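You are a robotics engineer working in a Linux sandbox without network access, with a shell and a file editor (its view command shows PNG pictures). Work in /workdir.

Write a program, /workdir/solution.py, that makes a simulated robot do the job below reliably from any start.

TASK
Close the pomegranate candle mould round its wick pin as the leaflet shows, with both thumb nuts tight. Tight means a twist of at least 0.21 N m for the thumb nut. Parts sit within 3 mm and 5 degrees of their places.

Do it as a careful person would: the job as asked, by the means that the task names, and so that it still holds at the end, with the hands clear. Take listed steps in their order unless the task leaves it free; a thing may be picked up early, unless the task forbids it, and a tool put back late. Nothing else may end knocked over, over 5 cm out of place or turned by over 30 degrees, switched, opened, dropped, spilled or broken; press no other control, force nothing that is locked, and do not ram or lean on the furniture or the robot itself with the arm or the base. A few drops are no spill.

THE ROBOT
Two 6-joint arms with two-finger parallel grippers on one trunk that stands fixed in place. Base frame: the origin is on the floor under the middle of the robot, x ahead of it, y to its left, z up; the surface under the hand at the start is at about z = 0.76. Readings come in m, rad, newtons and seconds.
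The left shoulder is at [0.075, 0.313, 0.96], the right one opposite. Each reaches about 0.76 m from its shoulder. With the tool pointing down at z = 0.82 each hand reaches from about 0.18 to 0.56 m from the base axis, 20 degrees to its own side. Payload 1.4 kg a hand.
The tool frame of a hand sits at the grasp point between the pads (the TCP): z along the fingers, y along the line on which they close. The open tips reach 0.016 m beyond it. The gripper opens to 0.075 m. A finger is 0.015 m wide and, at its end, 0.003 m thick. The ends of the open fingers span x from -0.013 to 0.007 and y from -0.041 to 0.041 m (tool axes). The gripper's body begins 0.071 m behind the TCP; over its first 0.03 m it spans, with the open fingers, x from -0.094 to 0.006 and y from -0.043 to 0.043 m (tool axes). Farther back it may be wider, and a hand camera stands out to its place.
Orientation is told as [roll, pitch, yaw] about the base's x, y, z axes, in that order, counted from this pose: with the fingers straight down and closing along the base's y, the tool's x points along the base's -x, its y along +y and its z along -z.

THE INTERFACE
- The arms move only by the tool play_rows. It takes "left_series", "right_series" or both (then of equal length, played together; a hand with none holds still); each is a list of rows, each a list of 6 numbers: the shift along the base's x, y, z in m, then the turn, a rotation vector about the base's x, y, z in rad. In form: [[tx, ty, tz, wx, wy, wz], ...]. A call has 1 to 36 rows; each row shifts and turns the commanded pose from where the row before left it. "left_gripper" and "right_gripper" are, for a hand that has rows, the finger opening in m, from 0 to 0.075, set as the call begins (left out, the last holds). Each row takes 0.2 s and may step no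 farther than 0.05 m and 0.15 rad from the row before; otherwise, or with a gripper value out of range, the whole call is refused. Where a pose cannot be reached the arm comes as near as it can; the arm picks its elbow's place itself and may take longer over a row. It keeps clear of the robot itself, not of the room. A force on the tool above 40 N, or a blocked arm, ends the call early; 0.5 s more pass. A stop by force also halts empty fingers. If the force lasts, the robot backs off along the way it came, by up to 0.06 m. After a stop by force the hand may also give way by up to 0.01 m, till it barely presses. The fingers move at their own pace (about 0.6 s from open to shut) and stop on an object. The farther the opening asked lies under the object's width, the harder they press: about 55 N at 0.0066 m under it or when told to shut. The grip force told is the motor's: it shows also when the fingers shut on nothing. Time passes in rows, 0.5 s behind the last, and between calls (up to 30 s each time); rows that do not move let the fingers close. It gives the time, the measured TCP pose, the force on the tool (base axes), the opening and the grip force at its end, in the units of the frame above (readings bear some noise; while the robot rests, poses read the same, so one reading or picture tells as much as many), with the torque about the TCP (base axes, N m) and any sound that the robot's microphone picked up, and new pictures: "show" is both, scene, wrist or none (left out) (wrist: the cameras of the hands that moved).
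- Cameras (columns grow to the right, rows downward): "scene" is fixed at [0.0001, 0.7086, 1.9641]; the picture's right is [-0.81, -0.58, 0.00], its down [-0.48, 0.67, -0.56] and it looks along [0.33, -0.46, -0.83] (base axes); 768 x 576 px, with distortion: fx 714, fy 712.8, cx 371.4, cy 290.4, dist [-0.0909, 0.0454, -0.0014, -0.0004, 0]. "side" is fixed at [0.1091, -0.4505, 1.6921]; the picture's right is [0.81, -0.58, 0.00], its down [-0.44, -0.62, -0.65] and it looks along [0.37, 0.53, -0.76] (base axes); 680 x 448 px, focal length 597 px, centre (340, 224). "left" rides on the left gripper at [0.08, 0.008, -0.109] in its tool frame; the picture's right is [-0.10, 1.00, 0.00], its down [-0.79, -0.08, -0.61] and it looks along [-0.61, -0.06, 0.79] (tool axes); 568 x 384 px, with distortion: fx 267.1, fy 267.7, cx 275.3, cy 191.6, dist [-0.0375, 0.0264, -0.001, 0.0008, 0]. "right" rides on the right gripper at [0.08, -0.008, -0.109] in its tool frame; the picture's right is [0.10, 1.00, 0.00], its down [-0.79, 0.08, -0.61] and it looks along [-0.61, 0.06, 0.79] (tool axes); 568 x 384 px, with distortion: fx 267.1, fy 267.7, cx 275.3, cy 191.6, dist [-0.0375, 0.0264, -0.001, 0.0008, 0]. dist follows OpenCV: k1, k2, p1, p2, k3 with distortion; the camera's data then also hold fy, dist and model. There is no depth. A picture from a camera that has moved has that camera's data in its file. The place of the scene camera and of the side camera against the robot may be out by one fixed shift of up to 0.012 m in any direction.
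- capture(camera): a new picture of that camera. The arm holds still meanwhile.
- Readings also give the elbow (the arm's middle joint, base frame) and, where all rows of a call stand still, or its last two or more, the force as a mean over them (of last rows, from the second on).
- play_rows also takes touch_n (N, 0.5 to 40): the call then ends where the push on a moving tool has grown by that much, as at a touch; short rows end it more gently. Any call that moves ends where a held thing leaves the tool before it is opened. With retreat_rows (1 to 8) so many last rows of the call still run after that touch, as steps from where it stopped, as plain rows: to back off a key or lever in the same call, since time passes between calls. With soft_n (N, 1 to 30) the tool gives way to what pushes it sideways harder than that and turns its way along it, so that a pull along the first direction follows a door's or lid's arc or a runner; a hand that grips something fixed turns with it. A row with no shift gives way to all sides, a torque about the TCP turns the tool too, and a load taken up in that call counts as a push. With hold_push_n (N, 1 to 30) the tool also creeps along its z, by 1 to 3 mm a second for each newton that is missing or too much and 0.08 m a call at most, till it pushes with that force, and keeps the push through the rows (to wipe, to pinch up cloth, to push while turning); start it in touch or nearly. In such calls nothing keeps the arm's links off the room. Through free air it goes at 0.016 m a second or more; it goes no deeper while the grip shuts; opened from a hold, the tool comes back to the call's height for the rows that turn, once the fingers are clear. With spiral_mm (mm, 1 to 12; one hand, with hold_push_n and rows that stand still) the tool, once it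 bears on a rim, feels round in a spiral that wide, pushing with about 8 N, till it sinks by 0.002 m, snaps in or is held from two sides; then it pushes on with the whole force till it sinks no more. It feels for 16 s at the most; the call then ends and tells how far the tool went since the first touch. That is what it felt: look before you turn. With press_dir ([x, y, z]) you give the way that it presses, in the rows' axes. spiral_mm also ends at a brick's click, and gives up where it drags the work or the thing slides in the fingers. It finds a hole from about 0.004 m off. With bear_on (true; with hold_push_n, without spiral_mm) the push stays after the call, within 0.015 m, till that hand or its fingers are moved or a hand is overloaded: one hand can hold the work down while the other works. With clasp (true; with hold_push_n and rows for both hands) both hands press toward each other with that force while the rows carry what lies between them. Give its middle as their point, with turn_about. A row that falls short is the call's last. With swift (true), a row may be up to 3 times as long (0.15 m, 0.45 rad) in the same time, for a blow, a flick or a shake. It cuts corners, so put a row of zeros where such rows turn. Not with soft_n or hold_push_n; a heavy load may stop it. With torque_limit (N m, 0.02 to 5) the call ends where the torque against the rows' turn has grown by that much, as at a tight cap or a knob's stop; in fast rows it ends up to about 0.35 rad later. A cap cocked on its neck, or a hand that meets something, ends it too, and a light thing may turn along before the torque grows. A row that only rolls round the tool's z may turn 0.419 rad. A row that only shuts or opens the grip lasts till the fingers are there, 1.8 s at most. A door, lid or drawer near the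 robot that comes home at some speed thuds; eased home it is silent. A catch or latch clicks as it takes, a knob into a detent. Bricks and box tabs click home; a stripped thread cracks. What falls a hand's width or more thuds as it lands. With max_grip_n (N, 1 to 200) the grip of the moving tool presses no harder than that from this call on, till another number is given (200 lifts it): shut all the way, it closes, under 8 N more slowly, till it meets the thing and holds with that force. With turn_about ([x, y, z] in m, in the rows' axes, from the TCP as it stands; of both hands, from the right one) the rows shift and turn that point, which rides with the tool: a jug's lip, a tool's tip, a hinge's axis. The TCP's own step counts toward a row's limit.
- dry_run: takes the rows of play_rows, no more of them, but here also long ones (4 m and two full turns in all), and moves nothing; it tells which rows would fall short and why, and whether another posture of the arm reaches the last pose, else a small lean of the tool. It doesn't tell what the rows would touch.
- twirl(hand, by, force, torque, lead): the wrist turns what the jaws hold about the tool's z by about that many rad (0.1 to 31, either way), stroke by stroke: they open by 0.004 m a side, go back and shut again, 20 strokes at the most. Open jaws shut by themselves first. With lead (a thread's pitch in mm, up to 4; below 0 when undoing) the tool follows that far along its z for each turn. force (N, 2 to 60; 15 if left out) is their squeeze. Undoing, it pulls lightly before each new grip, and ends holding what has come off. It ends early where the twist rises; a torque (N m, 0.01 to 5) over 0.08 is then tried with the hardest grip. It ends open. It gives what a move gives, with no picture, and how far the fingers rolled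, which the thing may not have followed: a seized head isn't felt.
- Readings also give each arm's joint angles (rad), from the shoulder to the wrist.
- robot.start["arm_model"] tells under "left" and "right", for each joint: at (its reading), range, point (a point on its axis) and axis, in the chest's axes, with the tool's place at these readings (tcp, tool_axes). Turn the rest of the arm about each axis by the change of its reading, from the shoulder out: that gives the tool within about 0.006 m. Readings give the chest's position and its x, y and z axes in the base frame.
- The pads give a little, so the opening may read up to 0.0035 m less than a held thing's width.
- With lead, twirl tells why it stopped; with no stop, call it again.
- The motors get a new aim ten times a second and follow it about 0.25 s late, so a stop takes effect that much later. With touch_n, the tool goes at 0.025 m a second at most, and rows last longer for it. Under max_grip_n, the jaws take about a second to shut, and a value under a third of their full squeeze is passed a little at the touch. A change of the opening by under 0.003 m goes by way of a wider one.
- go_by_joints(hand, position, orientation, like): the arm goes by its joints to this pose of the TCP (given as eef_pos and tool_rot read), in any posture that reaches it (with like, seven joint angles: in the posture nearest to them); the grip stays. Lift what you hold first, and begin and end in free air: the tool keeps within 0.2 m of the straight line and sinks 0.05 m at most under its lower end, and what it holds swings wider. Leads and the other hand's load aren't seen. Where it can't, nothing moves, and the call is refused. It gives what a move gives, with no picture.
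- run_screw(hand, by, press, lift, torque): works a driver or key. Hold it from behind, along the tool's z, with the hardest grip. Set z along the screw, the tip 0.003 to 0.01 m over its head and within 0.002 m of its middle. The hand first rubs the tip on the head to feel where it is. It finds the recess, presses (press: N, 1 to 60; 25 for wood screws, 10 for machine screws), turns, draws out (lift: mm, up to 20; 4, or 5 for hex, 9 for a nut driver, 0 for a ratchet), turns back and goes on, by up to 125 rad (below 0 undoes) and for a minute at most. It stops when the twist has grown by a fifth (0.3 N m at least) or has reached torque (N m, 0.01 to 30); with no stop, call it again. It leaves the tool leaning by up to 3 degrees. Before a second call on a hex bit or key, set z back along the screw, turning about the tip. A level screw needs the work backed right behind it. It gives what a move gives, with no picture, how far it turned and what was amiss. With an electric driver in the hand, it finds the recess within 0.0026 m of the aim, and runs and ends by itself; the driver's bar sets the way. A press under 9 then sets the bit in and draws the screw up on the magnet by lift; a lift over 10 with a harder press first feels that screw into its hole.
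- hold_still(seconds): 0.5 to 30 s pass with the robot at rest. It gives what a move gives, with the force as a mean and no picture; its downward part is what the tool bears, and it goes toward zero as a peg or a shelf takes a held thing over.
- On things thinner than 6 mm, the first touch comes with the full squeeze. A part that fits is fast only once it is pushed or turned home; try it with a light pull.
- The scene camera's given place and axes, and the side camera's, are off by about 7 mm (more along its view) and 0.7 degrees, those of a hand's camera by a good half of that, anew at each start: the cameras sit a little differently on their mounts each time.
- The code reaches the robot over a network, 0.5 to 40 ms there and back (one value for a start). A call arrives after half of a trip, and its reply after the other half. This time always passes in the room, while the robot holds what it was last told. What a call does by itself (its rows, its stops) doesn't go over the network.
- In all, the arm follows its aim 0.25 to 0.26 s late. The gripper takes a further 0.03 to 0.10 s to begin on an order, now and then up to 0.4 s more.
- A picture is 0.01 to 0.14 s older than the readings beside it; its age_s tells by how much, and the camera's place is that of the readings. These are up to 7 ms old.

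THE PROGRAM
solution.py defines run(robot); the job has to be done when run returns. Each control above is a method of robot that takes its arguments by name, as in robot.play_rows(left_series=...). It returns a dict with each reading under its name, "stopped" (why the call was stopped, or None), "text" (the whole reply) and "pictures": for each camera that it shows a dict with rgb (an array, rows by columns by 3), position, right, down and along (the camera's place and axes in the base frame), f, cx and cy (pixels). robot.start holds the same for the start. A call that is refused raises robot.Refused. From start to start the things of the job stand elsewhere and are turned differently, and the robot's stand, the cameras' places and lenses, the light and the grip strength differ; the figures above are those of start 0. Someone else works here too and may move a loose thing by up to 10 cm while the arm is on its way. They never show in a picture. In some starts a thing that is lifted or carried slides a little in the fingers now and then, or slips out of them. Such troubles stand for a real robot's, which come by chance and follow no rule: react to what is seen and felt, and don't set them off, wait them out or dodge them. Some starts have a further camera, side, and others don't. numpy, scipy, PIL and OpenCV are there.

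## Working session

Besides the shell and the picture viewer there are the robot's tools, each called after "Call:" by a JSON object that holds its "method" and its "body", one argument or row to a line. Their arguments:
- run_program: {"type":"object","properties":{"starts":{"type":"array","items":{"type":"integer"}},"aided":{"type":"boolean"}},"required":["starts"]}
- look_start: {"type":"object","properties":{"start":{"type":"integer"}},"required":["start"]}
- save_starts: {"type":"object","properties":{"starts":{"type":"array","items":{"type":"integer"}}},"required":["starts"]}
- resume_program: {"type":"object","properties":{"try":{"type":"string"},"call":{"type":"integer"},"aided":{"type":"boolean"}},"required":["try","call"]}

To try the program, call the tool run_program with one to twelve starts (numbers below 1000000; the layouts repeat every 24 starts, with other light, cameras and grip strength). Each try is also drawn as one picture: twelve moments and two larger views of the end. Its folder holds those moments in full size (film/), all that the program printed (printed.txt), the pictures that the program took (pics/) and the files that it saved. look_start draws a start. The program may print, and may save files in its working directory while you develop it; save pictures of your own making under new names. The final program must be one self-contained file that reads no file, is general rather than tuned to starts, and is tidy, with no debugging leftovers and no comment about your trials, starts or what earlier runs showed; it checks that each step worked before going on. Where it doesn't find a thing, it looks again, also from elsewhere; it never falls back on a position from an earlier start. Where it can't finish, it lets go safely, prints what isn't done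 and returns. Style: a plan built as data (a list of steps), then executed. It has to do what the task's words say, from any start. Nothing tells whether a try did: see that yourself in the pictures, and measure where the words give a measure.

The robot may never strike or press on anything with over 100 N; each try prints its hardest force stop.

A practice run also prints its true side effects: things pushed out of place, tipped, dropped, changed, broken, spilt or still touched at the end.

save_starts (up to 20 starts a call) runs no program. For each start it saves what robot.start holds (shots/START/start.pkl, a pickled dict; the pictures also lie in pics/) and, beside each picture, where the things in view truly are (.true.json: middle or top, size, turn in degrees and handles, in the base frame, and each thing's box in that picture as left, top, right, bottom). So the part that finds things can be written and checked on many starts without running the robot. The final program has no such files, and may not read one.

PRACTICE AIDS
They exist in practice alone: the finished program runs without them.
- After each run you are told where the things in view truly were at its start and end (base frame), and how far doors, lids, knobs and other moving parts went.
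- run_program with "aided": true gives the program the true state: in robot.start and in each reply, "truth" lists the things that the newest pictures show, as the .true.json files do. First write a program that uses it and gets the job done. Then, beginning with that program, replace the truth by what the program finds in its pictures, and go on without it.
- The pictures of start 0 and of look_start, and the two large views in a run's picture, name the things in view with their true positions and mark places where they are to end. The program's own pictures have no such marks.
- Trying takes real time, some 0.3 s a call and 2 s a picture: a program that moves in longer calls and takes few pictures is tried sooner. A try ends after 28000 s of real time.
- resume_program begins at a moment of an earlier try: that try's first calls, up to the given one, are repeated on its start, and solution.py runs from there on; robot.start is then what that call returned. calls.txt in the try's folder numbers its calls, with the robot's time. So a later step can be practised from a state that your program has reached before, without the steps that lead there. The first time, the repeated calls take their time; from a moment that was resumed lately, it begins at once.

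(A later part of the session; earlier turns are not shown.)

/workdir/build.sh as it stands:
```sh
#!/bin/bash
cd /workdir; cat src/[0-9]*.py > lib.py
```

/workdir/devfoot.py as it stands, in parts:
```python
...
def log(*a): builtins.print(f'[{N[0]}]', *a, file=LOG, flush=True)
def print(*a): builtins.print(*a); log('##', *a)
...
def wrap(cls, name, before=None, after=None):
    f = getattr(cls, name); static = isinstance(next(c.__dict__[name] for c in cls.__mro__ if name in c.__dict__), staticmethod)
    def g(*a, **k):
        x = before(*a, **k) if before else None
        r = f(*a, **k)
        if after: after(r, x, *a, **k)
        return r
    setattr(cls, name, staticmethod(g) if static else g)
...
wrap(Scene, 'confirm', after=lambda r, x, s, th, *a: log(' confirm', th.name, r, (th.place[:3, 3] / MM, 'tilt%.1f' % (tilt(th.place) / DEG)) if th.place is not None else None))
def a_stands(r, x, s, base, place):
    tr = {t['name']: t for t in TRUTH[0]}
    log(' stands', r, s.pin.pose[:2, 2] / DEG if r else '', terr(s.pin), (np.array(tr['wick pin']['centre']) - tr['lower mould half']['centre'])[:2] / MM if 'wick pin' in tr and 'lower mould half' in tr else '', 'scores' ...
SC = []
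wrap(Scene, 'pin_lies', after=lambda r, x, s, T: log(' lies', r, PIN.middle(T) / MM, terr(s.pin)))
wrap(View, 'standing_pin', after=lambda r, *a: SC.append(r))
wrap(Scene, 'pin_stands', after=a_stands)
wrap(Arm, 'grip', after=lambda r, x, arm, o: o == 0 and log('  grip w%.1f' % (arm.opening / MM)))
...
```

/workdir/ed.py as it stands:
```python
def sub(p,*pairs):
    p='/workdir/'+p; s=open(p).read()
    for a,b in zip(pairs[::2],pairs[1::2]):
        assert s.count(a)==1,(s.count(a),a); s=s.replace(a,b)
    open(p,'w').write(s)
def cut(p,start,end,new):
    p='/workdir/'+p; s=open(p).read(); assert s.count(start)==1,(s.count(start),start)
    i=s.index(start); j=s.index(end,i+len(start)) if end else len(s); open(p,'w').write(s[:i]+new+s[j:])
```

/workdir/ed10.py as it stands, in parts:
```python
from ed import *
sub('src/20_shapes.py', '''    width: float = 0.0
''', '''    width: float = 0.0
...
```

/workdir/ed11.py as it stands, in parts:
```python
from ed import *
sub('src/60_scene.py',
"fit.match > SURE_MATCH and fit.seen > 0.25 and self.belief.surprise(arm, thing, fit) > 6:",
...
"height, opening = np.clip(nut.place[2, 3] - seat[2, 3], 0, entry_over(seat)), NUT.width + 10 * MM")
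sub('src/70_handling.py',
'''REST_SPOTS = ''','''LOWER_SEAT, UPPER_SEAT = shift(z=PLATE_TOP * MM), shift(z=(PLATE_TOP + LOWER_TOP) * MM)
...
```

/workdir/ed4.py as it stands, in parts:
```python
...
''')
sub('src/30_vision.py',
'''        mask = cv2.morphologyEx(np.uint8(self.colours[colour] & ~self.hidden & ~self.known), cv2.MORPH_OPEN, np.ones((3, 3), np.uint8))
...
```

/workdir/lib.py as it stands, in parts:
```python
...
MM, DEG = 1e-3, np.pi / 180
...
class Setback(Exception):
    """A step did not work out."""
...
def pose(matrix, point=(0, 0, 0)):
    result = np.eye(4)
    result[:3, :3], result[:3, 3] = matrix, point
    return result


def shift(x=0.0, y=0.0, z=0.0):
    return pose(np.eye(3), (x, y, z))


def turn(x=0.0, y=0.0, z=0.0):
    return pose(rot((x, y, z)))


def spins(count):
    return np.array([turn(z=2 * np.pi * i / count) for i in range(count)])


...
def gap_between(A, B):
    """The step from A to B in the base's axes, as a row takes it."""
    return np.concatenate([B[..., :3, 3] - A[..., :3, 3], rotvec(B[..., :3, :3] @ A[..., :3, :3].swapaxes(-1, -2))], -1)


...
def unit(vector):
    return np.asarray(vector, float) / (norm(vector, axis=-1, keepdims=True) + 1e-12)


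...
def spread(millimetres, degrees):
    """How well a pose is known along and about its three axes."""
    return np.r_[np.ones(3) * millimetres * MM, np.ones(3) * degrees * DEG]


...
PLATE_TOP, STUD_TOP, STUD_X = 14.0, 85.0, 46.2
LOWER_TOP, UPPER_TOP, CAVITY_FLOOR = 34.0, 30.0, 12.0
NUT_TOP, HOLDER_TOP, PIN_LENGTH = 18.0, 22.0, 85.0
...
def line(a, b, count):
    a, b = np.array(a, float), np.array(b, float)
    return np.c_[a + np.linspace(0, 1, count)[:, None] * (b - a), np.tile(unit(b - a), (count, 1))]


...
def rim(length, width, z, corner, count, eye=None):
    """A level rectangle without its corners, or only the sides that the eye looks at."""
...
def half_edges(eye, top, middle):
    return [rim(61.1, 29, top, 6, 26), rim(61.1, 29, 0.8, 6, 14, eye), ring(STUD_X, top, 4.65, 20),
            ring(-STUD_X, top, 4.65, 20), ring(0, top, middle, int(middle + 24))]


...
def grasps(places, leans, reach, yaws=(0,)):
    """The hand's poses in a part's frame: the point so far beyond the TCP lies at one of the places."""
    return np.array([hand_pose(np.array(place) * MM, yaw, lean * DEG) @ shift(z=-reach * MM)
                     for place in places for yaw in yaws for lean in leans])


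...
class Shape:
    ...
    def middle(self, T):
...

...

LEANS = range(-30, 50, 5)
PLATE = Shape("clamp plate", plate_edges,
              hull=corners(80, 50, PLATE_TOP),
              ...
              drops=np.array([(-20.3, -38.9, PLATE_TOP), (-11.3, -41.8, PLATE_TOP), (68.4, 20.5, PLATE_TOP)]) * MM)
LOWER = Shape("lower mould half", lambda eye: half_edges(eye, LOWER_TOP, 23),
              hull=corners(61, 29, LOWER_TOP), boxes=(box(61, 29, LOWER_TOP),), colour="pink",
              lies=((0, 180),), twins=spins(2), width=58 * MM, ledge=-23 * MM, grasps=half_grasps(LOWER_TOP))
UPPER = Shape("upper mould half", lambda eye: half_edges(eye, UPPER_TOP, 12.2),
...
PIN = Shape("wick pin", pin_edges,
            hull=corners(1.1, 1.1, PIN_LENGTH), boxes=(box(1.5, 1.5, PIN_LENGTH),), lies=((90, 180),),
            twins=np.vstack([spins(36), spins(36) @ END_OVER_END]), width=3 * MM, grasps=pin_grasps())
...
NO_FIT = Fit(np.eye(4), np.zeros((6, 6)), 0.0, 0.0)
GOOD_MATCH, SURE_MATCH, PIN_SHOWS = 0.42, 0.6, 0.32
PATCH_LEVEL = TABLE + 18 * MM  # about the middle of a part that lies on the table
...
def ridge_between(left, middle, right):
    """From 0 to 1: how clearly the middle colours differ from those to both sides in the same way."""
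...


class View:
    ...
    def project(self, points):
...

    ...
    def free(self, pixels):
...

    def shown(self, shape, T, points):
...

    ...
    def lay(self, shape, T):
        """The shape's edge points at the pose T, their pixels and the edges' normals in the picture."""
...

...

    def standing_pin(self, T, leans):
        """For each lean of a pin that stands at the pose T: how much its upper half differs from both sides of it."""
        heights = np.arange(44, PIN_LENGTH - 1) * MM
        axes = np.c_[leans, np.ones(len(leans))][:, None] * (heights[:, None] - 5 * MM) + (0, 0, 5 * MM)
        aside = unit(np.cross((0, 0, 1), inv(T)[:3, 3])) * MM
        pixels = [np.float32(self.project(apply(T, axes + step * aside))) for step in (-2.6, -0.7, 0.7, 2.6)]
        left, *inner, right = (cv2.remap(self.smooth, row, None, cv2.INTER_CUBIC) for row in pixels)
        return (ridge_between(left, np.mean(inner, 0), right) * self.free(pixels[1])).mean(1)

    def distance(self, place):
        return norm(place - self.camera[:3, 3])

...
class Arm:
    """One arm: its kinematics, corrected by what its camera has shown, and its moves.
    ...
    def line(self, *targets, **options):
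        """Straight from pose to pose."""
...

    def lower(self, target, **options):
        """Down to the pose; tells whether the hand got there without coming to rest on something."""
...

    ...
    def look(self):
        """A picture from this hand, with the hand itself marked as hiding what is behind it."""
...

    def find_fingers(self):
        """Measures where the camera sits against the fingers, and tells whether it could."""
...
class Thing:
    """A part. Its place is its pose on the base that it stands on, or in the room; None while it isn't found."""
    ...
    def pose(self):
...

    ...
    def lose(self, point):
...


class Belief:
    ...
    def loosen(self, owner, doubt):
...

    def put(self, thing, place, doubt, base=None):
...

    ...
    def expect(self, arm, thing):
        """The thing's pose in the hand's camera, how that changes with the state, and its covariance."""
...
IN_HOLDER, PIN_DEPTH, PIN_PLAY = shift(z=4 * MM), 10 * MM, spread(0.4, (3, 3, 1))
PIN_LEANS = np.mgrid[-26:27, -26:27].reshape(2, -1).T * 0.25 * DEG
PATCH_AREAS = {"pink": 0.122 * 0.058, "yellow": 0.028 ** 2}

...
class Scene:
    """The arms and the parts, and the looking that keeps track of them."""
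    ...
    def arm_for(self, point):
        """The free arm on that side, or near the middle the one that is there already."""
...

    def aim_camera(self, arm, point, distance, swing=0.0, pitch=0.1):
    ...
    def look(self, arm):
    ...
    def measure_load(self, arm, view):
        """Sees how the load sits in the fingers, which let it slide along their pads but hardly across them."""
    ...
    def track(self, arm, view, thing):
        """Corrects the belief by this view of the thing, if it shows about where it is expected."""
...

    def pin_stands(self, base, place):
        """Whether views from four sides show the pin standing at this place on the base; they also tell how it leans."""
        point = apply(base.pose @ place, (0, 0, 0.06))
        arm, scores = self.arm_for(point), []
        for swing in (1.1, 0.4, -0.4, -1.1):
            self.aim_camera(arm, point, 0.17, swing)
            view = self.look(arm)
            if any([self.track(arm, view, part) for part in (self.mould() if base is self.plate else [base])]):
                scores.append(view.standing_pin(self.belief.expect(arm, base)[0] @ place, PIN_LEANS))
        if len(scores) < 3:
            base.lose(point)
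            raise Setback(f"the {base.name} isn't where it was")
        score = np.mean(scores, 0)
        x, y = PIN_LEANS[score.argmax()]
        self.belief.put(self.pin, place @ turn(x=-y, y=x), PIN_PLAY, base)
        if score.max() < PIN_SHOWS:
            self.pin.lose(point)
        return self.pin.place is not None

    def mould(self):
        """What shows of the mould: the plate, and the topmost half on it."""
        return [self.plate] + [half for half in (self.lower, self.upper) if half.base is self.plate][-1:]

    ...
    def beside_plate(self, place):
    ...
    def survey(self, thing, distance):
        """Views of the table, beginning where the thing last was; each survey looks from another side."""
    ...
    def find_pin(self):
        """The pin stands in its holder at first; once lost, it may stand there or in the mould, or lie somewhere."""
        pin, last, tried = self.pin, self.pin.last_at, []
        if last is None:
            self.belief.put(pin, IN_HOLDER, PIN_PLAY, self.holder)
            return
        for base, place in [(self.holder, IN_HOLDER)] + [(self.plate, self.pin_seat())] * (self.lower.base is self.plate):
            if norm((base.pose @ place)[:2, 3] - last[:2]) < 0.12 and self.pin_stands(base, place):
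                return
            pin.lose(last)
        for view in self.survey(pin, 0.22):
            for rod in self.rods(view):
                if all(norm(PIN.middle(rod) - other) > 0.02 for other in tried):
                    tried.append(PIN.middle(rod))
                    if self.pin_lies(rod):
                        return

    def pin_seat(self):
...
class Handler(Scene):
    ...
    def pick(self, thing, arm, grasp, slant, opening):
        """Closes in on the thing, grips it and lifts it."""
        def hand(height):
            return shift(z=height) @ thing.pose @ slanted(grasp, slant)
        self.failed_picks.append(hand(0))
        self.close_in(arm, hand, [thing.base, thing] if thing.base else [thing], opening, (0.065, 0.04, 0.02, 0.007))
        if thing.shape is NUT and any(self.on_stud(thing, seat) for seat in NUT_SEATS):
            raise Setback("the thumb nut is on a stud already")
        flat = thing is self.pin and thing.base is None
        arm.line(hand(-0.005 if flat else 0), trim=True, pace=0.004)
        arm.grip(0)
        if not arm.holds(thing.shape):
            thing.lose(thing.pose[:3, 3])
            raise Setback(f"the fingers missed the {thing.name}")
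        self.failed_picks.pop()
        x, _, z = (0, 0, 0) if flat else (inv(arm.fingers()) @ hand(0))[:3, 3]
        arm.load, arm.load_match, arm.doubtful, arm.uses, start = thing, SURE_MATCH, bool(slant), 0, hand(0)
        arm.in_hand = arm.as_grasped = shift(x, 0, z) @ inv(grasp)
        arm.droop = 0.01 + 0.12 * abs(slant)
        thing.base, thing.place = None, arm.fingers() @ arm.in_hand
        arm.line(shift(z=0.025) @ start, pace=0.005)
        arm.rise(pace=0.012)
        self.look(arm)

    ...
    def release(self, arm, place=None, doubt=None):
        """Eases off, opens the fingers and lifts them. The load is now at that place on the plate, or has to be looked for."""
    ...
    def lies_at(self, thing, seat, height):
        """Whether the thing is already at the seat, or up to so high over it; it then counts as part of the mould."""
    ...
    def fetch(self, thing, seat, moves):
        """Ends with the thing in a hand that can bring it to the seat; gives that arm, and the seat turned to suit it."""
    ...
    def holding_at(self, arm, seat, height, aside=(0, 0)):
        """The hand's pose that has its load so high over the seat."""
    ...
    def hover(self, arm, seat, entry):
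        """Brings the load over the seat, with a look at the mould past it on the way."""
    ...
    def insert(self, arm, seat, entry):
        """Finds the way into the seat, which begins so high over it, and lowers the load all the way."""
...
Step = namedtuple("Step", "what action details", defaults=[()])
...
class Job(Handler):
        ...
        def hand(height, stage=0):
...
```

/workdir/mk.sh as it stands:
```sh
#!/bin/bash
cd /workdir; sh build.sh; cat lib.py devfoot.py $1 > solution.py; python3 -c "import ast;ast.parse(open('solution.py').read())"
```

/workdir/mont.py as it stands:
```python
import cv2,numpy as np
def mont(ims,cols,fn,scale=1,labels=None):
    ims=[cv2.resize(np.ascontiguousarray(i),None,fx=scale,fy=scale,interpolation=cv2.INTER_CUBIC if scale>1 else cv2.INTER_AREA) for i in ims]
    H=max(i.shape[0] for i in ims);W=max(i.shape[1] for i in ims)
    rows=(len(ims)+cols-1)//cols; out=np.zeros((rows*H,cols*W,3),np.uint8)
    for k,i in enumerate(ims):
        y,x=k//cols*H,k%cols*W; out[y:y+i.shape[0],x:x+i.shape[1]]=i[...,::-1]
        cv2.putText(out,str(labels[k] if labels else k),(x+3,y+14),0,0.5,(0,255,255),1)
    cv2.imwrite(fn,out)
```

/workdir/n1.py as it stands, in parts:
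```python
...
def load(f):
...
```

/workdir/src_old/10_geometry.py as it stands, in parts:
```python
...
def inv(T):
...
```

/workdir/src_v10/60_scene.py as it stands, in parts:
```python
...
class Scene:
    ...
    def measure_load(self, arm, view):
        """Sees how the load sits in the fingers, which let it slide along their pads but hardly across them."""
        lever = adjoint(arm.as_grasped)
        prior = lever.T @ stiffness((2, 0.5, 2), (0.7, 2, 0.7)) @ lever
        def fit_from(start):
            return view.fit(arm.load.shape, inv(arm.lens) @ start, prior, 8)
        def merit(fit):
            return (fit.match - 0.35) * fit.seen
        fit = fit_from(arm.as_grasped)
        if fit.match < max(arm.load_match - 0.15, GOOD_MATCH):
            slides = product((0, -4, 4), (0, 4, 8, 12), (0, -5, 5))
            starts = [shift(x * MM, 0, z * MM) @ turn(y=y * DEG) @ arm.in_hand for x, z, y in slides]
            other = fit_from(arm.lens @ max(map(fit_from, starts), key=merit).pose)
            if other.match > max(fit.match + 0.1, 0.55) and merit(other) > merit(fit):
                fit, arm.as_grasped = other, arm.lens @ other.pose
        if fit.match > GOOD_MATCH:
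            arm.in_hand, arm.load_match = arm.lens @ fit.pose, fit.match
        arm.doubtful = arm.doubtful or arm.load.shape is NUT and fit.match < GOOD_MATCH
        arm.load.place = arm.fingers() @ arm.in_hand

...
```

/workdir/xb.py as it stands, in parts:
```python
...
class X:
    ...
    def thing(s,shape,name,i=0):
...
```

```bash
cd /workdir; cat > u1.py <<'E'
import sys,pickle,json,cv2,numpy as np
from lib import *
from mont import mont
np.set_printoptions(precision=1,suppress=True,linewidth=200)
def pic(run,n):
    d=json.load(open(f'runs/{run}/pics/{n}.json')); d['rgb']=cv2.imread(f'runs/{run}/pics/{n}.png')[...,::-1].copy(); return d
class R:
    start=pickle.load(open('shots/0/start.pkl','rb'))
    def capture(s,camera): return {'pictures':{camera:s.p}}
r=R(); arm=Arm(r,'left'); run='042_start408'
r.p=pic(run,'001_left'); print(arm.find_fingers())
arm.opening=0.0016
arm.load=Thing(PIN)
sc=Scene.__new__(Scene); ims=[];tags=[]
for lean in (15,):
  for dx,dz in ((0,0),(1,0),(-1,0),(0,1),(0,-1)):
    g=grasps([(0,0,55)],[lean],0)[0]
    arm.in_hand=arm.as_grasped=shift(dx*MM,0,dz*MM)@inv(g); a0=arm.in_hand; arm.load_match=SURE_MATCH
    for n in ('149_left','152_left','158_left'):
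        r.p=pic(run,n); v=arm.look(); sc.measure_load(arm,v)
        print(dx,dz,n,'%.2f'%arm.load_match,gap_between(a0,arm.in_hand)/spread(1,1), 'as_grasped moved' if arm.as_grasped is not a0 else '')
        if (dx,dz)==(0,0) or 0:
            T=inv(arm.lens)@arm.in_hand; P,px,_=v.lay(PIN,T); k=6; x0,y0=225,90
            im=cv2.resize(v.rgb[y0:y0+110,x0:x0+100],None,fx=k,fy=k,interpolation=cv2.INTER_CUBIC)
            for q in px[v.shown(PIN,T,P)]: cv2.circle(im,tuple(((q-(x0,y0)+.5)*k).astype(int)),2,(0,255,0),-1)
            ims.append(im[::-1,::-1]); tags.append(n)
mont(ims,3,'v/a.png',.8,tags)
E
sh build.sh; python3 u1.py
```

```text
True
0 0 149_left 0.85 [-1.1 -0.2 -0.1  0.1 -0.5 -0. ] 
0 0 152_left 0.77 [-1.  -0.1 -0.3 -0.  -0.5  0. ] 
0 0 158_left 0.73 [-7.4 -0.3 12.3 -0.2 -6.6  0. ] as_grasped moved
1 0 149_left 0.74 [1.8 0.  0.3 0.  0.8 0. ] 
1 0 152_left 0.77 [-2.  -0.1 -0.4 -0.  -1.  -0. ] 
1 0 158_left 0.57 [ 0.9  0.2  0.2 -0.2  0.4  0.1] 
-1 0 149_left 0.85 [-0.1 -0.2  0.   0.1 -0.  -0. ] 
-1 0 152_left 0.77 [-0.1 -0.1 -0.2 -0.  -0.1  0. ] 
-1 0 158_left 0.68 [-0.9 -0.  -0.1 -0.1 -0.5  0. ] 
0 1 149_left 0.75 [ 0.9 -0.1  0.2  0.1  0.4 -0. ] 
0 1 152_left 0.77 [-1.4 -0.1 -0.3  0.  -0.7 -0. ] 
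0 1 158_left 0.72 [-7.8 -0.3 12.2 -0.1 -6.7  0. ] as_grasped moved
0 -1 149_left 0.85 [-0.7 -0.1 -0.1  0.1 -0.3 -0. ] 
0 -1 152_left 0.78 [-0.6 -0.1 -0.2 -0.  -0.4  0. ] 
0 -1 158_left 0.73 [-11.   -0.6  12.2   0.1  -6.3  -0. ] as_grasped moved
```

View /workdir/v/a.png

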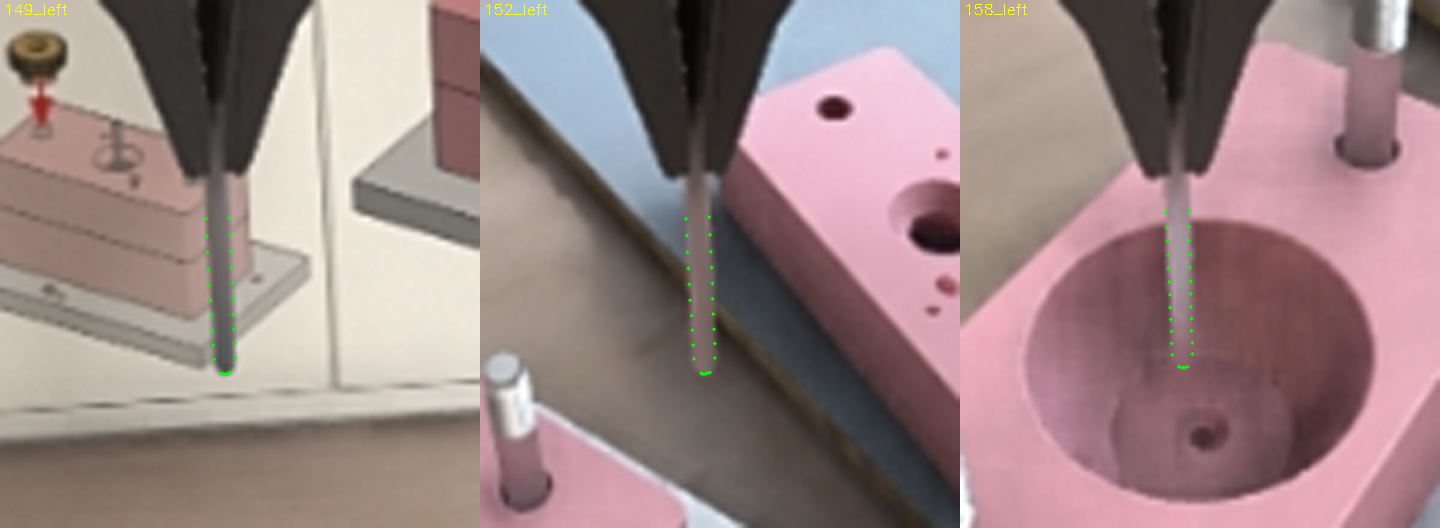

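```bash
cd /workdir; cat xdrop.py; cat > ed13.py <<'E'
from ed import *
cut('src/60_scene.py','        def fit_from(start):','            slides = product',
'''        def fit_from(start, reach=8):
            return view.fit(arm.load.shape, inv(arm.lens) @ start, prior, reach)
        def merit(fit):
            return (fit.match - 0.35) * fit.seen
        fit, expected = fit_from(arm.as_grasped), max(arm.load_match - 0.15, GOOD_MATCH)
        if fit.match < expected:
            fit = max(fit, fit_from(arm.in_hand, 2), key=merit)
        if fit.match < expected:
''')
E
PYTHONPATH=. python3 ed13.py; sh build.sh; python3 u1.py; cat src/10_geometry.py | sed -n 1,89p
```

```text
# ---- dev: let go of one part on the way, to practise finding it again
DROP = dict(name='wick pin', until='stand the wick pin', calls=(2, 3, 3, 3, 4))
_play = Arm.play; _D = dict(n=0, done=False, rng=None)
def play(self, rows, opening=None, **k):
    if _D['rng'] is None:
        _D['rng'] = np.random.default_rng(int(self.robot.start['pictures']['left']['rgb'].sum()) + DROP.get('seed', 0)); _D['k'] = _D['rng'].choice(DROP['calls'])
    if self.load and self.load.name == DROP['name'] and not _D['done'] and len(rows) > 4:
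        _D['n'] += 1
        if _D['n'] == _D['k']:
            _D['done'] = True; n = _D['rng'].integers(2, len(rows) - 2); log('   DROP call', _D['k'], 'row', n, 'of', len(rows))
            _play(self, rows[:n], opening, **k)
            self.read(self.robot.play_rows(**{self.side + '_series': [list(rows[n]), [0] * 6, [0] * 6], self.side + '_gripper': min(self.opening + .012, .075)}))
            self.read(self.robot.play_rows(**{self.side + '_series': [[0] * 6], self.side + '_gripper': 0}))
            self.aim = self.joints
            return _play(self, [STILL])
    return _play(self, rows, opening, **k)
Arm.play = play
_mp = make_plan
def make_plan(job):
    p = _mp(job); return p[:1 + [i for i, s in enumerate(p) if s.what.startswith(DROP['until'])][0]]
True
0 0 149_left 0.85 [-1.1 -0.2 -0.1  0.1 -0.5 -0. ] 
0 0 152_left 0.77 [-1.  -0.1 -0.3 -0.  -0.5  0. ] 
0 0 158_left 0.68 [-1.8 -0.  -0.4 -0.2 -1.   0. ] 
1 0 149_left 0.74 [1.8 0.  0.3 0.  0.8 0. ] 
1 0 152_left 0.77 [-2.  -0.1 -0.4 -0.  -1.  -0. ] 
1 0 158_left 0.65 [-2.8  0.  -0.4 -0.2 -1.4  0. ] 
-1 0 149_left 0.85 [-0.1 -0.2  0.   0.1 -0.  -0. ] 
-1 0 152_left 0.77 [-0.1 -0.1 -0.2 -0.  -0.1  0. ] 
-1 0 158_left 0.68 [-0.9 -0.  -0.1 -0.1 -0.5  0. ] 
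0 1 149_left 0.75 [ 0.9 -0.1  0.2  0.1  0.4 -0. ] 
0 1 152_left 0.77 [-1.4 -0.1 -0.3  0.  -0.7 -0. ] 
0 1 158_left 0.65 [-2.2 -0.  -0.4 -0.1 -1.1  0. ] 
0 -1 149_left 0.85 [-0.7 -0.1 -0.1  0.1 -0.3 -0. ] 
0 -1 152_left 0.78 [-0.6 -0.1 -0.2 -0.  -0.4  0. ] 
0 -1 158_left 0.69 [-1.4  0.  -0.3 -0.2 -0.8  0. ] 


# ---------------------------------------------------------------- geometry
# A pose is a 4 x 4 matrix; a step is a shift and a rotation vector.

def rot(vector):
    return cv2.Rodrigues(np.asarray(vector, float))[0]


def rotvec(matrix):
    return Rotation.from_matrix(matrix.reshape(-1, 3, 3)).as_rotvec().reshape(matrix.shape[:-1])


def pose(matrix, point=(0, 0, 0)):
    result = np.eye(4)
    result[:3, :3], result[:3, 3] = matrix, point
    return result


def shift(x=0.0, y=0.0, z=0.0):
    return pose(np.eye(3), (x, y, z))


def turn(x=0.0, y=0.0, z=0.0):
    return pose(rot((x, y, z)))


def spins(count):
    return np.array([turn(z=2 * np.pi * i / count) for i in range(count)])


def apply(T, points):
    return np.asarray(points, float) @ T[:3, :3].T + T[:3, 3]


def nudged(T, step):
    """T after a step in its own axes."""
    return T @ pose(rot(step[3:]), step[:3])


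def step_between(A, B):
    """The step from A to B in the axes of A."""
    D = inv(A) @ B
    return np.r_[D[:3, 3], rotvec(D[:3, :3])]


def gap_between(A, B):
    """The step from A to B in the base's axes, as a row takes it."""
    return np.concatenate([B[..., :3, 3] - A[..., :3, 3], rotvec(B[..., :3, :3] @ A[..., :3, :3].swapaxes(-1, -2))], -1)


def cross_matrix(vector):
    return np.cross(np.eye(3), vector)


def adjoint(T):
    """Turns a step of the pose T into the step of the frame that T is given in."""
    R = T[:3, :3]
    return np.block([[R, cross_matrix(T[:3, 3]) @ R], [0 * R, R]])


def unit(vector):
    return np.asarray(vector, float) / (norm(vector, axis=-1, keepdims=True) + 1e-12)


def heading(vector):
    return np.arctan2(vector[..., 1], vector[..., 0])


def tilt(T):
    return np.arccos(np.clip(T[2, 2], -1, 1))


def upright(T):
    return shift(*T[:3, 3]) @ turn(z=heading(T[:3, 0]))


def hand_pose(point, yaw, pitch):
    """Fingers down at the point and leaning ahead by the pitch; the camera is behind them, seen along the yaw."""
    return shift(*point) @ turn(z=yaw) @ turn(y=np.pi - pitch)


def spread(millimetres, degrees):
    """How well a pose is known along and about its three axes."""
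    return np.r_[np.ones(3) * millimetres * MM, np.ones(3) * degrees * DEG]


def stiffness(millimetres, degrees):
    return np.diag(spread(millimetres, degrees) ** -2.0)
```

```bash
cd /workdir; cat > ed14.py <<'E'
from ed import *
cut('src/30_vision.py','    def standing_pin(self','    def distance(self',
'''    def pin_scores(self, poses, lowest):
        """For each pose of the pin in the camera: how much its shaft, from so many mm up, differs from both sides of it."""
        along = poses[:, None, :3, 2]
        shafts = poses[:, None, :3, 3] + along * np.linspace(lowest, PIN_LENGTH - 2, 40)[:, None] * MM
        aside = unit(np.cross(along, shafts)) * MM
        pixels = [np.float32(self.project(shafts + step * aside)) for step in (-2.6, -0.7, 0.7, 2.6)]
        left, *inner, right = (cv2.remap(self.smooth, row, None, cv2.INTER_CUBIC) for row in pixels)
        return (ridge_between(left, np.mean(inner, 0), right) * self.free(pixels[1])).mean(1)

''')
sub('src/20_shapes.py',
"LOWER_TOP, UPPER_TOP, CAVITY_FLOOR = 34.0, 30.0, 12.0","LOWER_TOP, UPPER_TOP, CAVITY_FLOOR, CAVITY_RADIUS = 34.0, 30.0, 12.0, 23.0",
"half_edges(eye, LOWER_TOP, 23)","half_edges(eye, LOWER_TOP, CAVITY_RADIUS)",
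"ledge=-23 * MM, grasps","ledge=-CAVITY_RADIUS * MM, grasps",
'''LEANS = range(-30, 50, 5)
''','''def toppled_pins():
    """Poses on the lower half in which the pin has its foot in the round cavity and its shaft on the rim."""
    on_rim = [shift(CAVITY_RADIUS * MM, 0, (LOWER_TOP + 1.5) * MM) @ turn(z=askew) @ turn(y=np.pi / 2 - slope)
              @ shift(z=-2 * CAVITY_RADIUS * MM * np.cos(askew) * np.cos(slope))
              for askew, slope in product(np.arange(-24, 25, 3) * DEG, np.arange(6, 41, 2) * DEG)]
    return np.vstack(spins(90)[:, None] @ on_rim)


LEANS = range(-30, 50, 5)
''')
sub('src/60_scene.py',
"PIN_LEANS = np.mgrid[-26:27, -26:27].reshape(2, -1).T * 0.25 * DEG\n",
"PIN_LEANS = np.array([shift(z=5 * MM) @ turn(x, y) @ shift(z=-5 * MM)\n                      for x, y in product(np.arange(-26, 27) * 0.25 * DEG, repeat=2)])\n",
'''            pin.lose(last)
        for view in self.survey(pin, 0.22):''','''            pin.lose(last)
        if self.lower.base is self.plate and self.beside_plate(last):
            if self.pin_shows(self.plate, self.lower.place @ toppled_pins(), 4, TOPPLED_SHOWS):
                self.belief.loosen(pin, spread((0.7, 0.7, 2), 0))
                return
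        for view in self.survey(pin, 0.22):''')
cut('src/60_scene.py','    def pin_stands(self','    def mould(self',
'''    def pin_shows(self, base, places, lowest, needed):
        """Whether views from four sides show the pin, from so many mm up, at one of the places on the base; it is then found."""
        point = PIN.middle(base.pose @ places.mean(0) @ shift(z=0.018))
        arm, scores = self.arm_for(point), []
        for swing in (1.1, 0.4, -0.4, -1.1):
            self.aim_camera(arm, point, 0.17, swing)
            view = self.look(arm)
            if any([self.track(arm, view, part) for part in (self.mould() if base is self.plate else [base])]):
                scores.append(view.pin_scores(self.belief.expect(arm, base)[0] @ places, lowest))
        if len(scores) < 3:
            base.lose(point)
            raise Setback(f"the {base.name} isn't where it was")
        score = np.mean(scores, 0)
        self.belief.put(self.pin, places[score.argmax()], PIN_PLAY, base)
        if score.max() < needed:
            self.pin.lose(point)
        return self.pin.place is not None

    def pin_stands(self, base, place):
        """Whether the pin stands at this place on the base; it is then known how it leans."""
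        return self.pin_shows(base, place @ PIN_LEANS, PIN_LENGTH / 2, PIN_SHOWS)

''')
sub('src/30_vision.py',"GOOD_MATCH, SURE_MATCH, PIN_SHOWS = 0.42, 0.6, 0.32","GOOD_MATCH, SURE_MATCH, PIN_SHOWS, TOPPLED_SHOWS = 0.42, 0.6, 0.32, 0.42")
sub('src/70_handling.py',
'''        flat = thing is self.pin and thing.base is None
        arm.line(hand(-0.005 if flat else 0), trim=True, pace=0.004)
''','''        lying = thing is self.pin and abs(thing.pose[2, 2]) < 0.7
        arm.line(hand(-0.005 if lying else 0), trim=True, pace=0.004)
''',
"(0, 0, 0) if flat else","(0, 0, 0) if lying and thing.base is None else")
sub('devfoot.py',
"def a_stands(r, x, s, base, place):","def a_stands(r, x, s, base, places, *a):",
"log(' stands', r, s.pin.pose[:2, 2] / DEG if r else ''","log(' stands' if len(places) < 9000 else ' toppled', r, s.pin.pose[:2, 2] / DEG if r else ''",
"wrap(View, 'standing_pin'","wrap(View, 'pin_scores'",
"wrap(Scene, 'pin_stands', after=a_stands)","wrap(Scene, 'pin_shows', after=a_stands)")
E
PYTHONPATH=. python3 ed14.py; cat > xbowl.py <<'E'

# ---- dev: let the pin go beside its hole, to practise finding it again
def misplace(job, k):
    rng = np.random.default_rng(int(job.left.robot.start['pictures']['left']['rgb'].sum()) + k)
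    seat = job.pin_seat()
    arm, turned = job.fetch(job.pin, seat, ((0, 0), (PIN_DEPTH + 0.04, 0)))
    job.hover(arm, turned, PIN_DEPTH)
    a = rng.uniform(0, 6.28); aside = rng.uniform(5, 10) * MM * np.array([np.cos(a), np.sin(a)])
    arm.line(job.holding_at(arm, turned, PIN_DEPTH + rng.uniform(.004, .02), aside), trim=True, pace=0.004)
    job.release(arm)
    log(' MISPLACED')
def quick(job):
    seat = job.pin_seat()
    if not job.lies_at(job.pin, seat, 0):
        arm, turned = job.fetch(job.pin, seat, ((0, 0), (PIN_DEPTH + 0.04, 0)))
        job.insert(arm, turned, PIN_DEPTH)
        job.release(arm, seat, PIN_PLAY)
    if not job.pin_stands(job.plate, seat): raise Setback('not in the mould')
    print('pin in again')
_mp = make_plan
def make_plan(job):
    p = _mp(job)[:6]; p[4] = Step('find', job.find, (job.lower, job.pin, job.upper))
    for k in range(3): p += [Step('misplace', misplace, (job, k)), Step('recover', quick, (job,))]
    return p
TRIES = 4
E
sh mk.sh xbowl.py; awk 'length>130' lib.py; python3 -c "
from lib import *
import time;t=time.time();P=toppled_pins();print(P.shape,time.time()-t, PIN.middle(P.mean(0)@shift(z=.018)), PIN.middle(PIN_LEANS.mean(0)@shift(z=.018)))"
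```

```text
(27540, 4, 4) 0.013953685760498047 [-3.22886155e-19 -6.27607584e-19  4.37771500e-02] [-1.02308185e-19 -1.43871814e-19  6.02530027e-02]
```

Call:
{"method": "run_program", "body": {
  "starts": [408,1,3,4,6,9],
  "aided": true
}}

```text
start 408: the program ran to its end; ended at 726 s after 433 calls; force stops 0; side effects: none; picture: runs/047_start408/film.png
truly, at the start (base frame, m): mould clamp plate middle [0.455, 0.072, 0.803], turned -72.0 degrees; lower mould half middle [0.559, 0.291, 0.786], turned 146.0 degrees; wick pin middle [0.55, 0.372, 0.816], turned -90.0 degrees; upper mould half middle [0.475, -0.09, 0.784], turned 172.0 degrees; thumb nut middle [0.561, -0.244, 0.778], turned -61.0 degrees; thumb nut middle [0.635, -0.217, 0.778], turned -33.0 degrees; sponge middle [0.225, -0.53, 0.776]; candle snuffer middle [0.258, -0.67, 0.775], turned 174.0 degrees; trivet middle [0.45, -0.61, 0.769], turned -85.0 degrees; craft stick middle [0.47, 0.585, 0.761], turned -92.0 degrees; craft stick middle [0.482, 0.574, 0.761], turned -91.0 degrees; lower mould board middle [0.489, 0.371, 0.775], turned -89.0 degrees; craft stick middle [0.497, 0.591, 0.761], turned -90.0 degrees; craft stick middle [0.512, 0.569, 0.761], turned -88.0 degrees; steel wax pitcher middle [0.613, -0.426, 0.808], turned 60.0 degrees; craft stick middle [0.537, 0.597, 0.761], turned -81.0 degrees
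truly, at the end (base frame, m): mould clamp plate middle [0.455, 0.072, 0.803], turned -72.0 degrees; lower mould half middle [0.454, 0.072, 0.791], turned 108.0 degrees; wick pin middle [0.529, 0.08, 0.761], turned 174.0 degrees; upper mould half middle [0.475, -0.09, 0.784], turned 172.0 degrees; thumb nut middle [0.561, -0.244, 0.778], turned -61.0 degrees; thumb nut middle [0.635, -0.217, 0.778], turned -33.0 degrees; sponge middle [0.225, -0.53, 0.776]; lower mould board middle [0.489, 0.37, 0.775], turned -90.0 degrees; trivet middle [0.45, -0.61, 0.769], turned -85.0 degrees; candle snuffer middle [0.258, -0.67, 0.775], turned 174.0 degrees; craft stick middle [0.47, 0.585, 0.761], turned -92.0 degrees; craft stick middle [0.482, 0.574, 0.761], turned -91.0 degrees; craft stick middle [0.497, 0.591, 0.761], turned -90.0 degrees; craft stick middle [0.512, 0.569, 0.761], turned -88.0 degrees; steel wax pitcher middle [0.613, -0.426, 0.808], turned 60.0 degrees; craft stick middle [0.537, 0.597, 0.761], turned -81.0 degrees
truly, parts that move: left hot plate heat dial turns from 210 (shut) to 0 (open) degrees: 210 at the start, 210 to 210 on the way, 210 at the end; right hot plate heat dial turns from 210 (shut) to 0 (open) degrees: 210 at the start, 210 to 210 on the way, 210 at the end
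To recover: the wick pin slipped out of the fingers.
To recover: the wick pin isn't where it was.
To recover: the wick pin isn't where it was.
To recover: the wick pin isn't where it was.
Not done: recover; misplace; recover; misplace; recover.
05:26:20 calls 433 pics 114 real 934s (moves 740, pics 97)

start 1: the program ran to its end; ended at 388 s after 246 calls; force stops 0; side effects: none; picture: runs/047_start1/film.png
truly, at the start (base frame, m): mould clamp plate middle [0.447, 0.057, 0.803], turned 179.0 degrees; lower mould half middle [0.437, 0.326, 0.786], turned 20.0 degrees; wick pin middle [0.543, 0.264, 0.816], turned -98.0 degrees; upper mould half middle [0.435, -0.146, 0.784], turned 59.0 degrees; thumb nut middle [0.649, -0.332, 0.769], turned -65.0 degrees; thumb nut middle [0.617, -0.204, 0.778], turned 155.0 degrees; sponge middle [0.225, -0.63, 0.776]; craft stick middle [0.47, 0.485, 0.761], turned -92.0 degrees; craft stick middle [0.483, 0.474, 0.761], turned -92.0 degrees; craft stick middle [0.497, 0.491, 0.761], turned -90.0 degrees; craft stick middle [0.512, 0.469, 0.761], turned -88.0 degrees; craft stick middle [0.537, 0.497, 0.761], turned -81.0 degrees; lower mould board middle [0.483, 0.272, 0.775], turned -98.0 degrees; candle snuffer middle [0.257, -0.77, 0.775], turned 174.0 degrees; trivet middle [0.45, -0.71, 0.769], turned -85.0 degrees; kitchen scale tare button middle [0.164, 0.775, 0.779], slid to -0.0 (shut 0.0, open 0.002)
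truly, at the end (base frame, m): mould clamp plate middle [0.447, 0.056, 0.803], turned 179.0 degrees; lower mould half middle [0.447, 0.056, 0.791], turned -1.0 degrees; wick pin middle [0.409, 0.063, 0.809], turned -94.0 degrees; upper mould half middle [0.435, -0.146, 0.784], turned 59.0 degrees; thumb nut middle [0.649, -0.332, 0.769], turned -65.0 degrees; thumb nut middle [0.617, -0.204, 0.778], turned 155.0 degrees; sponge middle [0.225, -0.63, 0.776]; craft stick middle [0.47, 0.485, 0.761], turned -92.0 degrees; craft stick middle [0.483, 0.474, 0.761], turned -92.0 degrees; craft stick middle [0.497, 0.491, 0.761], turned -90.0 degrees; craft stick middle [0.512, 0.469, 0.761], turned -88.0 degrees; lower mould board middle [0.483, 0.272, 0.775], turned -98.0 degrees; craft stick middle [0.537, 0.497, 0.761], turned -81.0 degrees; upper mould board middle [0.51, -0.24, 0.764], turned -90.0 degrees; craft stick middle [0.582, 0.465, 0.761], turned -66.0 degrees; trivet middle [0.45, -0.71, 0.769], turned -85.0 degrees
truly, parts that move: kitchen scale tare button slides from 0 (shut) to 2 (open) mm: -0 at the start, -0 to -0 on the way, -0 at the end; left hot plate heat dial turns from 210 (shut) to 0 (open) degrees: 210 at the start, 210 to 210 on the way, 210 at the end
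To recover: the fingers missed the wick pin.
To recover: the left hand can't reach there.
   draw near wick pin [471.1  61.2 799.7]
To recover: no grasp brings the wick pin to its place.
To recover: the fingers missed the wick pin.
Not done: recover; misplace; recover; misplace; recover.
05:19:36 calls 246 pics 68 real 480s (moves 365, pics 55)

start 3: the program ran to its end; ended at 619 s after 382 calls; force stops 0; side effects: none; picture: runs/047_start3/film.png
truly, at the start (base frame, m): mould clamp plate middle [0.455, 0.069, 0.803], turned -92.0 degrees; lower mould half middle [0.406, 0.265, 0.786], turned -16.0 degrees; wick pin middle [0.573, 0.321, 0.816], turned -77.0 degrees; upper mould half middle [0.482, -0.105, 0.784], turned -56.0 degrees; thumb nut middle [0.574, -0.287, 0.778], turned 34.0 degrees; thumb nut middle [0.507, -0.228, 0.778], turned -101.0 degrees; sponge middle [0.225, -0.58, 0.776]; craft stick middle [0.47, 0.535, 0.761], turned -92.0 degrees; craft stick middle [0.483, 0.524, 0.761], turned -92.0 degrees; craft stick middle [0.497, 0.541, 0.761], turned -90.0 degrees; craft stick middle [0.512, 0.519, 0.761], turned -88.0 degrees; trivet middle [0.45, -0.66, 0.769], turned -85.0 degrees; candle snuffer middle [0.257, -0.72, 0.775], turned 174.0 degrees; craft stick middle [0.537, 0.547, 0.761], turned -81.0 degrees; lower mould board middle [0.514, 0.306, 0.775], turned -77.0 degrees; steel wax pitcher middle [0.613, -0.476, 0.808], turned 60.0 degrees
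truly, at the end (base frame, m): mould clamp plate middle [0.455, 0.069, 0.803], turned -92.0 degrees; lower mould half middle [0.456, 0.069, 0.791], turned -93.0 degrees; wick pin middle [0.454, 0.069, 0.818], turned 100.0 degrees; upper mould half middle [0.482, -0.105, 0.784], turned -56.0 degrees; thumb nut middle [0.574, -0.287, 0.778], turned 34.0 degrees; thumb nut middle [0.507, -0.228, 0.778], turned -101.0 degrees; sponge middle [0.225, -0.58, 0.776]; craft stick middle [0.47, 0.535, 0.761], turned -92.0 degrees; craft stick middle [0.483, 0.524, 0.761], turned -92.0 degrees; craft stick middle [0.497, 0.541, 0.761], turned -90.0 degrees; craft stick middle [0.512, 0.519, 0.761], turned -88.0 degrees; lower mould board middle [0.514, 0.306, 0.775], turned -77.0 degrees; craft stick middle [0.537, 0.547, 0.761], turned -81.0 degrees; trivet middle [0.45, -0.66, 0.769], turned -85.0 degrees; upper mould board middle [0.513, -0.211, 0.764], turned -103.0 degrees; candle snuffer middle [0.257, -0.72, 0.775], turned 174.0 degrees
truly, parts that move: left hot plate heat dial turns from 210 (shut) to 0 (open) degrees: 210 at the start, 210 to 210 on the way, 210 at the end
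pin in again
pin in again
pin in again
The mould is closed and both thumb nuts are tight.
05:24:12 calls 382 pics 96 real 806s (moves 652, pics 80)

start 4: the program ran to its end; ended at 1003 s after 604 calls; force stops 0; side effects: none; picture: runs/047_start4/film.png
truly, at the start (base frame, m): mould clamp plate middle [0.451, 0.046, 0.803], turned -101.0 degrees; lower mould half middle [0.633, 0.243, 0.786], turned -86.0 degrees; wick pin middle [0.569, 0.276, 0.815], turned -91.0 degrees; upper mould half middle [0.641, -0.263, 0.784], turned -8.0 degrees; thumb nut middle [0.536, -0.359, 0.769], turned 51.0 degrees; thumb nut middle [0.517, -0.13, 0.778], turned -111.0 degrees; sponge middle [0.225, -0.63, 0.776]; craft stick middle [0.47, 0.485, 0.761], turned -92.0 degrees; craft stick middle [0.483, 0.474, 0.761], turned -92.0 degrees; craft stick middle [0.497, 0.491, 0.761], turned -90.0 degrees; craft stick middle [0.512, 0.469, 0.761], turned -88.0 degrees; craft stick middle [0.537, 0.497, 0.761], turned -81.0 degrees; candle snuffer middle [0.257, -0.77, 0.775], turned 174.0 degrees; trivet middle [0.45, -0.71, 0.769], turned -85.0 degrees; lower mould board middle [0.508, 0.276, 0.775], turned -91.0 degrees; craft stick middle [0.582, 0.465, 0.761], turned -66.0 degrees
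truly, at the end (base frame, m): mould clamp plate middle [0.451, 0.046, 0.803], turned -101.0 degrees; lower mould half middle [0.451, 0.047, 0.791], turned -101.0 degrees; wick pin middle [0.554, -0.014, 0.761], turned 61.0 degrees; upper mould half middle [0.641, -0.263, 0.784], turned -8.0 degrees; thumb nut middle [0.536, -0.359, 0.769], turned 51.0 degrees; thumb nut middle [0.517, -0.13, 0.778], turned -111.0 degrees; sponge middle [0.225, -0.63, 0.776]; craft stick middle [0.47, 0.485, 0.761], turned -92.0 degrees; craft stick middle [0.483, 0.474, 0.761], turned -92.0 degrees; craft stick middle [0.497, 0.491, 0.761], turned -90.0 degrees; craft stick middle [0.512, 0.469, 0.761], turned -88.0 degrees; craft stick middle [0.537, 0.497, 0.761], turned -81.0 degrees; lower mould board middle [0.508, 0.276, 0.775], turned -91.0 degrees; upper mould board middle [0.516, -0.223, 0.764], turned -90.0 degrees; craft stick middle [0.582, 0.465, 0.761], turned -66.0 degrees; steel wax pitcher middle [0.613, -0.526, 0.808], turned 60.0 degrees
truly, parts that move: kitchen scale tare button slides from 0 (shut) to 2 (open) mm: -0 at the start, -0 to -0 on the way, -0 at the end; left hot plate heat dial turns from 210 (shut) to 0 (open) degrees: 210 at the start, 210 to 210 on the way, 210 at the end; right hot plate heat dial turns from 210 (shut) to 0 (open) degrees: 210 at the start, 210 to 210 on the way, 210 at the end
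   put aside lower mould half
To recover: the wick pin is nowhere to be seen.
To recover: the wick pin is nowhere to be seen.
To recover: the wick pin slipped out of the fingers.
To recover: the fingers missed the wick pin.
Not done: recover; misplace; recover; misplace; recover.
05:30:44 calls 604 pics 160 real 1195s (moves 951, pics 127)

start 6: the program ran to its end; ended at 896 s after 546 calls; force stops 0; side effects: none; picture: runs/047_start6/film.png
truly, at the start (base frame, m): mould clamp plate middle [0.442, 0.024, 0.803], turned -90.0 degrees; lower mould half middle [0.494, 0.176, 0.786], turned 23.0 degrees; wick pin middle [0.528, 0.28, 0.816], turned -83.0 degrees; upper mould half middle [0.469, -0.321, 0.784], turned 14.0 degrees; thumb nut middle [0.635, -0.172, 0.778], turned -7.0 degrees; thumb nut middle [0.694, -0.266, 0.769], turned -121.0 degrees; sponge middle [0.225, -0.63, 0.776]; craft stick middle [0.47, 0.485, 0.761], turned -92.0 degrees; craft stick middle [0.483, 0.474, 0.761], turned -92.0 degrees; craft stick middle [0.497, 0.491, 0.761], turned -90.0 degrees; craft stick middle [0.512, 0.469, 0.761], turned -88.0 degrees; trivet middle [0.45, -0.71, 0.769], turned -85.0 degrees; craft stick middle [0.537, 0.497, 0.761], turned -81.0 degrees; candle snuffer middle [0.257, -0.77, 0.775], turned 174.0 degrees; lower mould board middle [0.468, 0.271, 0.775], turned -83.0 degrees; upper mould board middle [0.525, -0.25, 0.764], turned -77.0 degrees
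truly, at the end (base frame, m): mould clamp plate middle [0.443, 0.024, 0.803], turned -90.0 degrees; lower mould half middle [0.443, 0.023, 0.791], turned -90.0 degrees; wick pin middle [0.512, 0.003, 0.761], turned -11.0 degrees; upper mould half middle [0.469, -0.321, 0.784], turned 14.0 degrees; thumb nut middle [0.635, -0.172, 0.778], turned -7.0 degrees; thumb nut middle [0.694, -0.266, 0.769], turned -121.0 degrees; sponge middle [0.225, -0.63, 0.776]; craft stick middle [0.47, 0.485, 0.761], turned -92.0 degrees; craft stick middle [0.483, 0.474, 0.761], turned -92.0 degrees; craft stick middle [0.497, 0.491, 0.761], turned -90.0 degrees; lower mould board middle [0.468, 0.271, 0.775], turned -83.0 degrees; craft stick middle [0.512, 0.469, 0.761], turned -88.0 degrees; craft stick middle [0.537, 0.497, 0.761], turned -81.0 degrees; craft stick middle [0.582, 0.465, 0.761], turned -66.0 degrees; upper mould board middle [0.525, -0.25, 0.764], turned -77.0 degrees; trivet middle [0.45, -0.71, 0.769], turned -85.0 degrees
truly, parts that move: left hot plate heat dial turns from 210 (shut) to 0 (open) degrees: 210 at the start, 210 to 210 on the way, 210 at the end; right hot plate heat dial turns from 210 (shut) to 0 (open) degrees: 210 at the start, 210 to 210 on the way, 210 at the end
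pin in again
pin in again
To recover: not in the mould.
To recover: the wick pin isn't where it was.
To recover: the wick pin isn't where it was.
To recover: the wick pin isn't where it was.
Not done: recover.
05:28:59 calls 546 pics 147 real 1047s (moves 813, pics 124)

start 9: the program ran to its end; ended at 562 s after 327 calls; force stops 0; side effects: none; picture: runs/047_start9/film.png
truly, at the start (base frame, m): mould clamp plate middle [0.456, 0.043, 0.803], turned -83.0 degrees; lower mould half middle [0.372, 0.234, 0.786], turned -113.0 degrees; wick pin middle [0.549, 0.307, 0.816], turned -93.0 degrees; upper mould half middle [0.471, -0.131, 0.784], turned -42.0 degrees; thumb nut middle [0.584, -0.315, 0.769], turned 91.0 degrees; thumb nut middle [0.582, -0.149, 0.778], turned 179.0 degrees; sponge middle [0.225, -0.58, 0.776]; lower mould board middle [0.488, 0.31, 0.775], turned -93.0 degrees; candle snuffer middle [0.257, -0.72, 0.775], turned 174.0 degrees; trivet middle [0.45, -0.66, 0.769], turned -85.0 degrees; steel wax pitcher middle [0.613, -0.476, 0.808], turned 60.0 degrees
truly, at the end (base frame, m): mould clamp plate middle [0.456, 0.043, 0.803], turned -83.0 degrees; lower mould half middle [0.457, 0.043, 0.791], turned 97.0 degrees; wick pin middle [0.531, 0.035, 0.77], turned -77.0 degrees; upper mould half middle [0.471, -0.131, 0.784], turned -42.0 degrees; thumb nut middle [0.584, -0.315, 0.769], turned 91.0 degrees; thumb nut middle [0.582, -0.149, 0.778], turned 179.0 degrees; sponge middle [0.225, -0.58, 0.776]; craft stick middle [0.47, 0.535, 0.761], turned -92.0 degrees; craft stick middle [0.483, 0.524, 0.761], turned -92.0 degrees; lower mould board middle [0.488, 0.31, 0.775], turned -93.0 degrees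; craft stick middle [0.497, 0.541, 0.761], turned -90.0 degrees; craft stick middle [0.512, 0.519, 0.761], turned -88.0 degrees; craft stick middle [0.537, 0.547, 0.761], turned -81.0 degrees; trivet middle [0.45, -0.66, 0.769], turned -85.0 degrees; candle snuffer middle [0.257, -0.72, 0.775], turned 174.0 degrees; craft stick middle [0.582, 0.515, 0.761], turned -66.0 degrees
truly, parts that move: left hot plate heat dial turns from 210 (shut) to 0 (open) degrees: 210 at the start, 210 to 210 on the way, 210 at the end; right hot plate heat dial turns from 210 (shut) to 0 (open) degrees: 210 at the start, 210 to 210 on the way, 210 at the end
To recover: the wick pin isn't where it was.
To recover: the wick pin isn't where it was.
To recover: the wick pin isn't where it was.
To recover: the wick pin isn't where it was.
Not done: recover; misplace; recover; misplace; recover.
05:22:39 calls 327 pics 94 real 714s (moves 561, pics 76)
```

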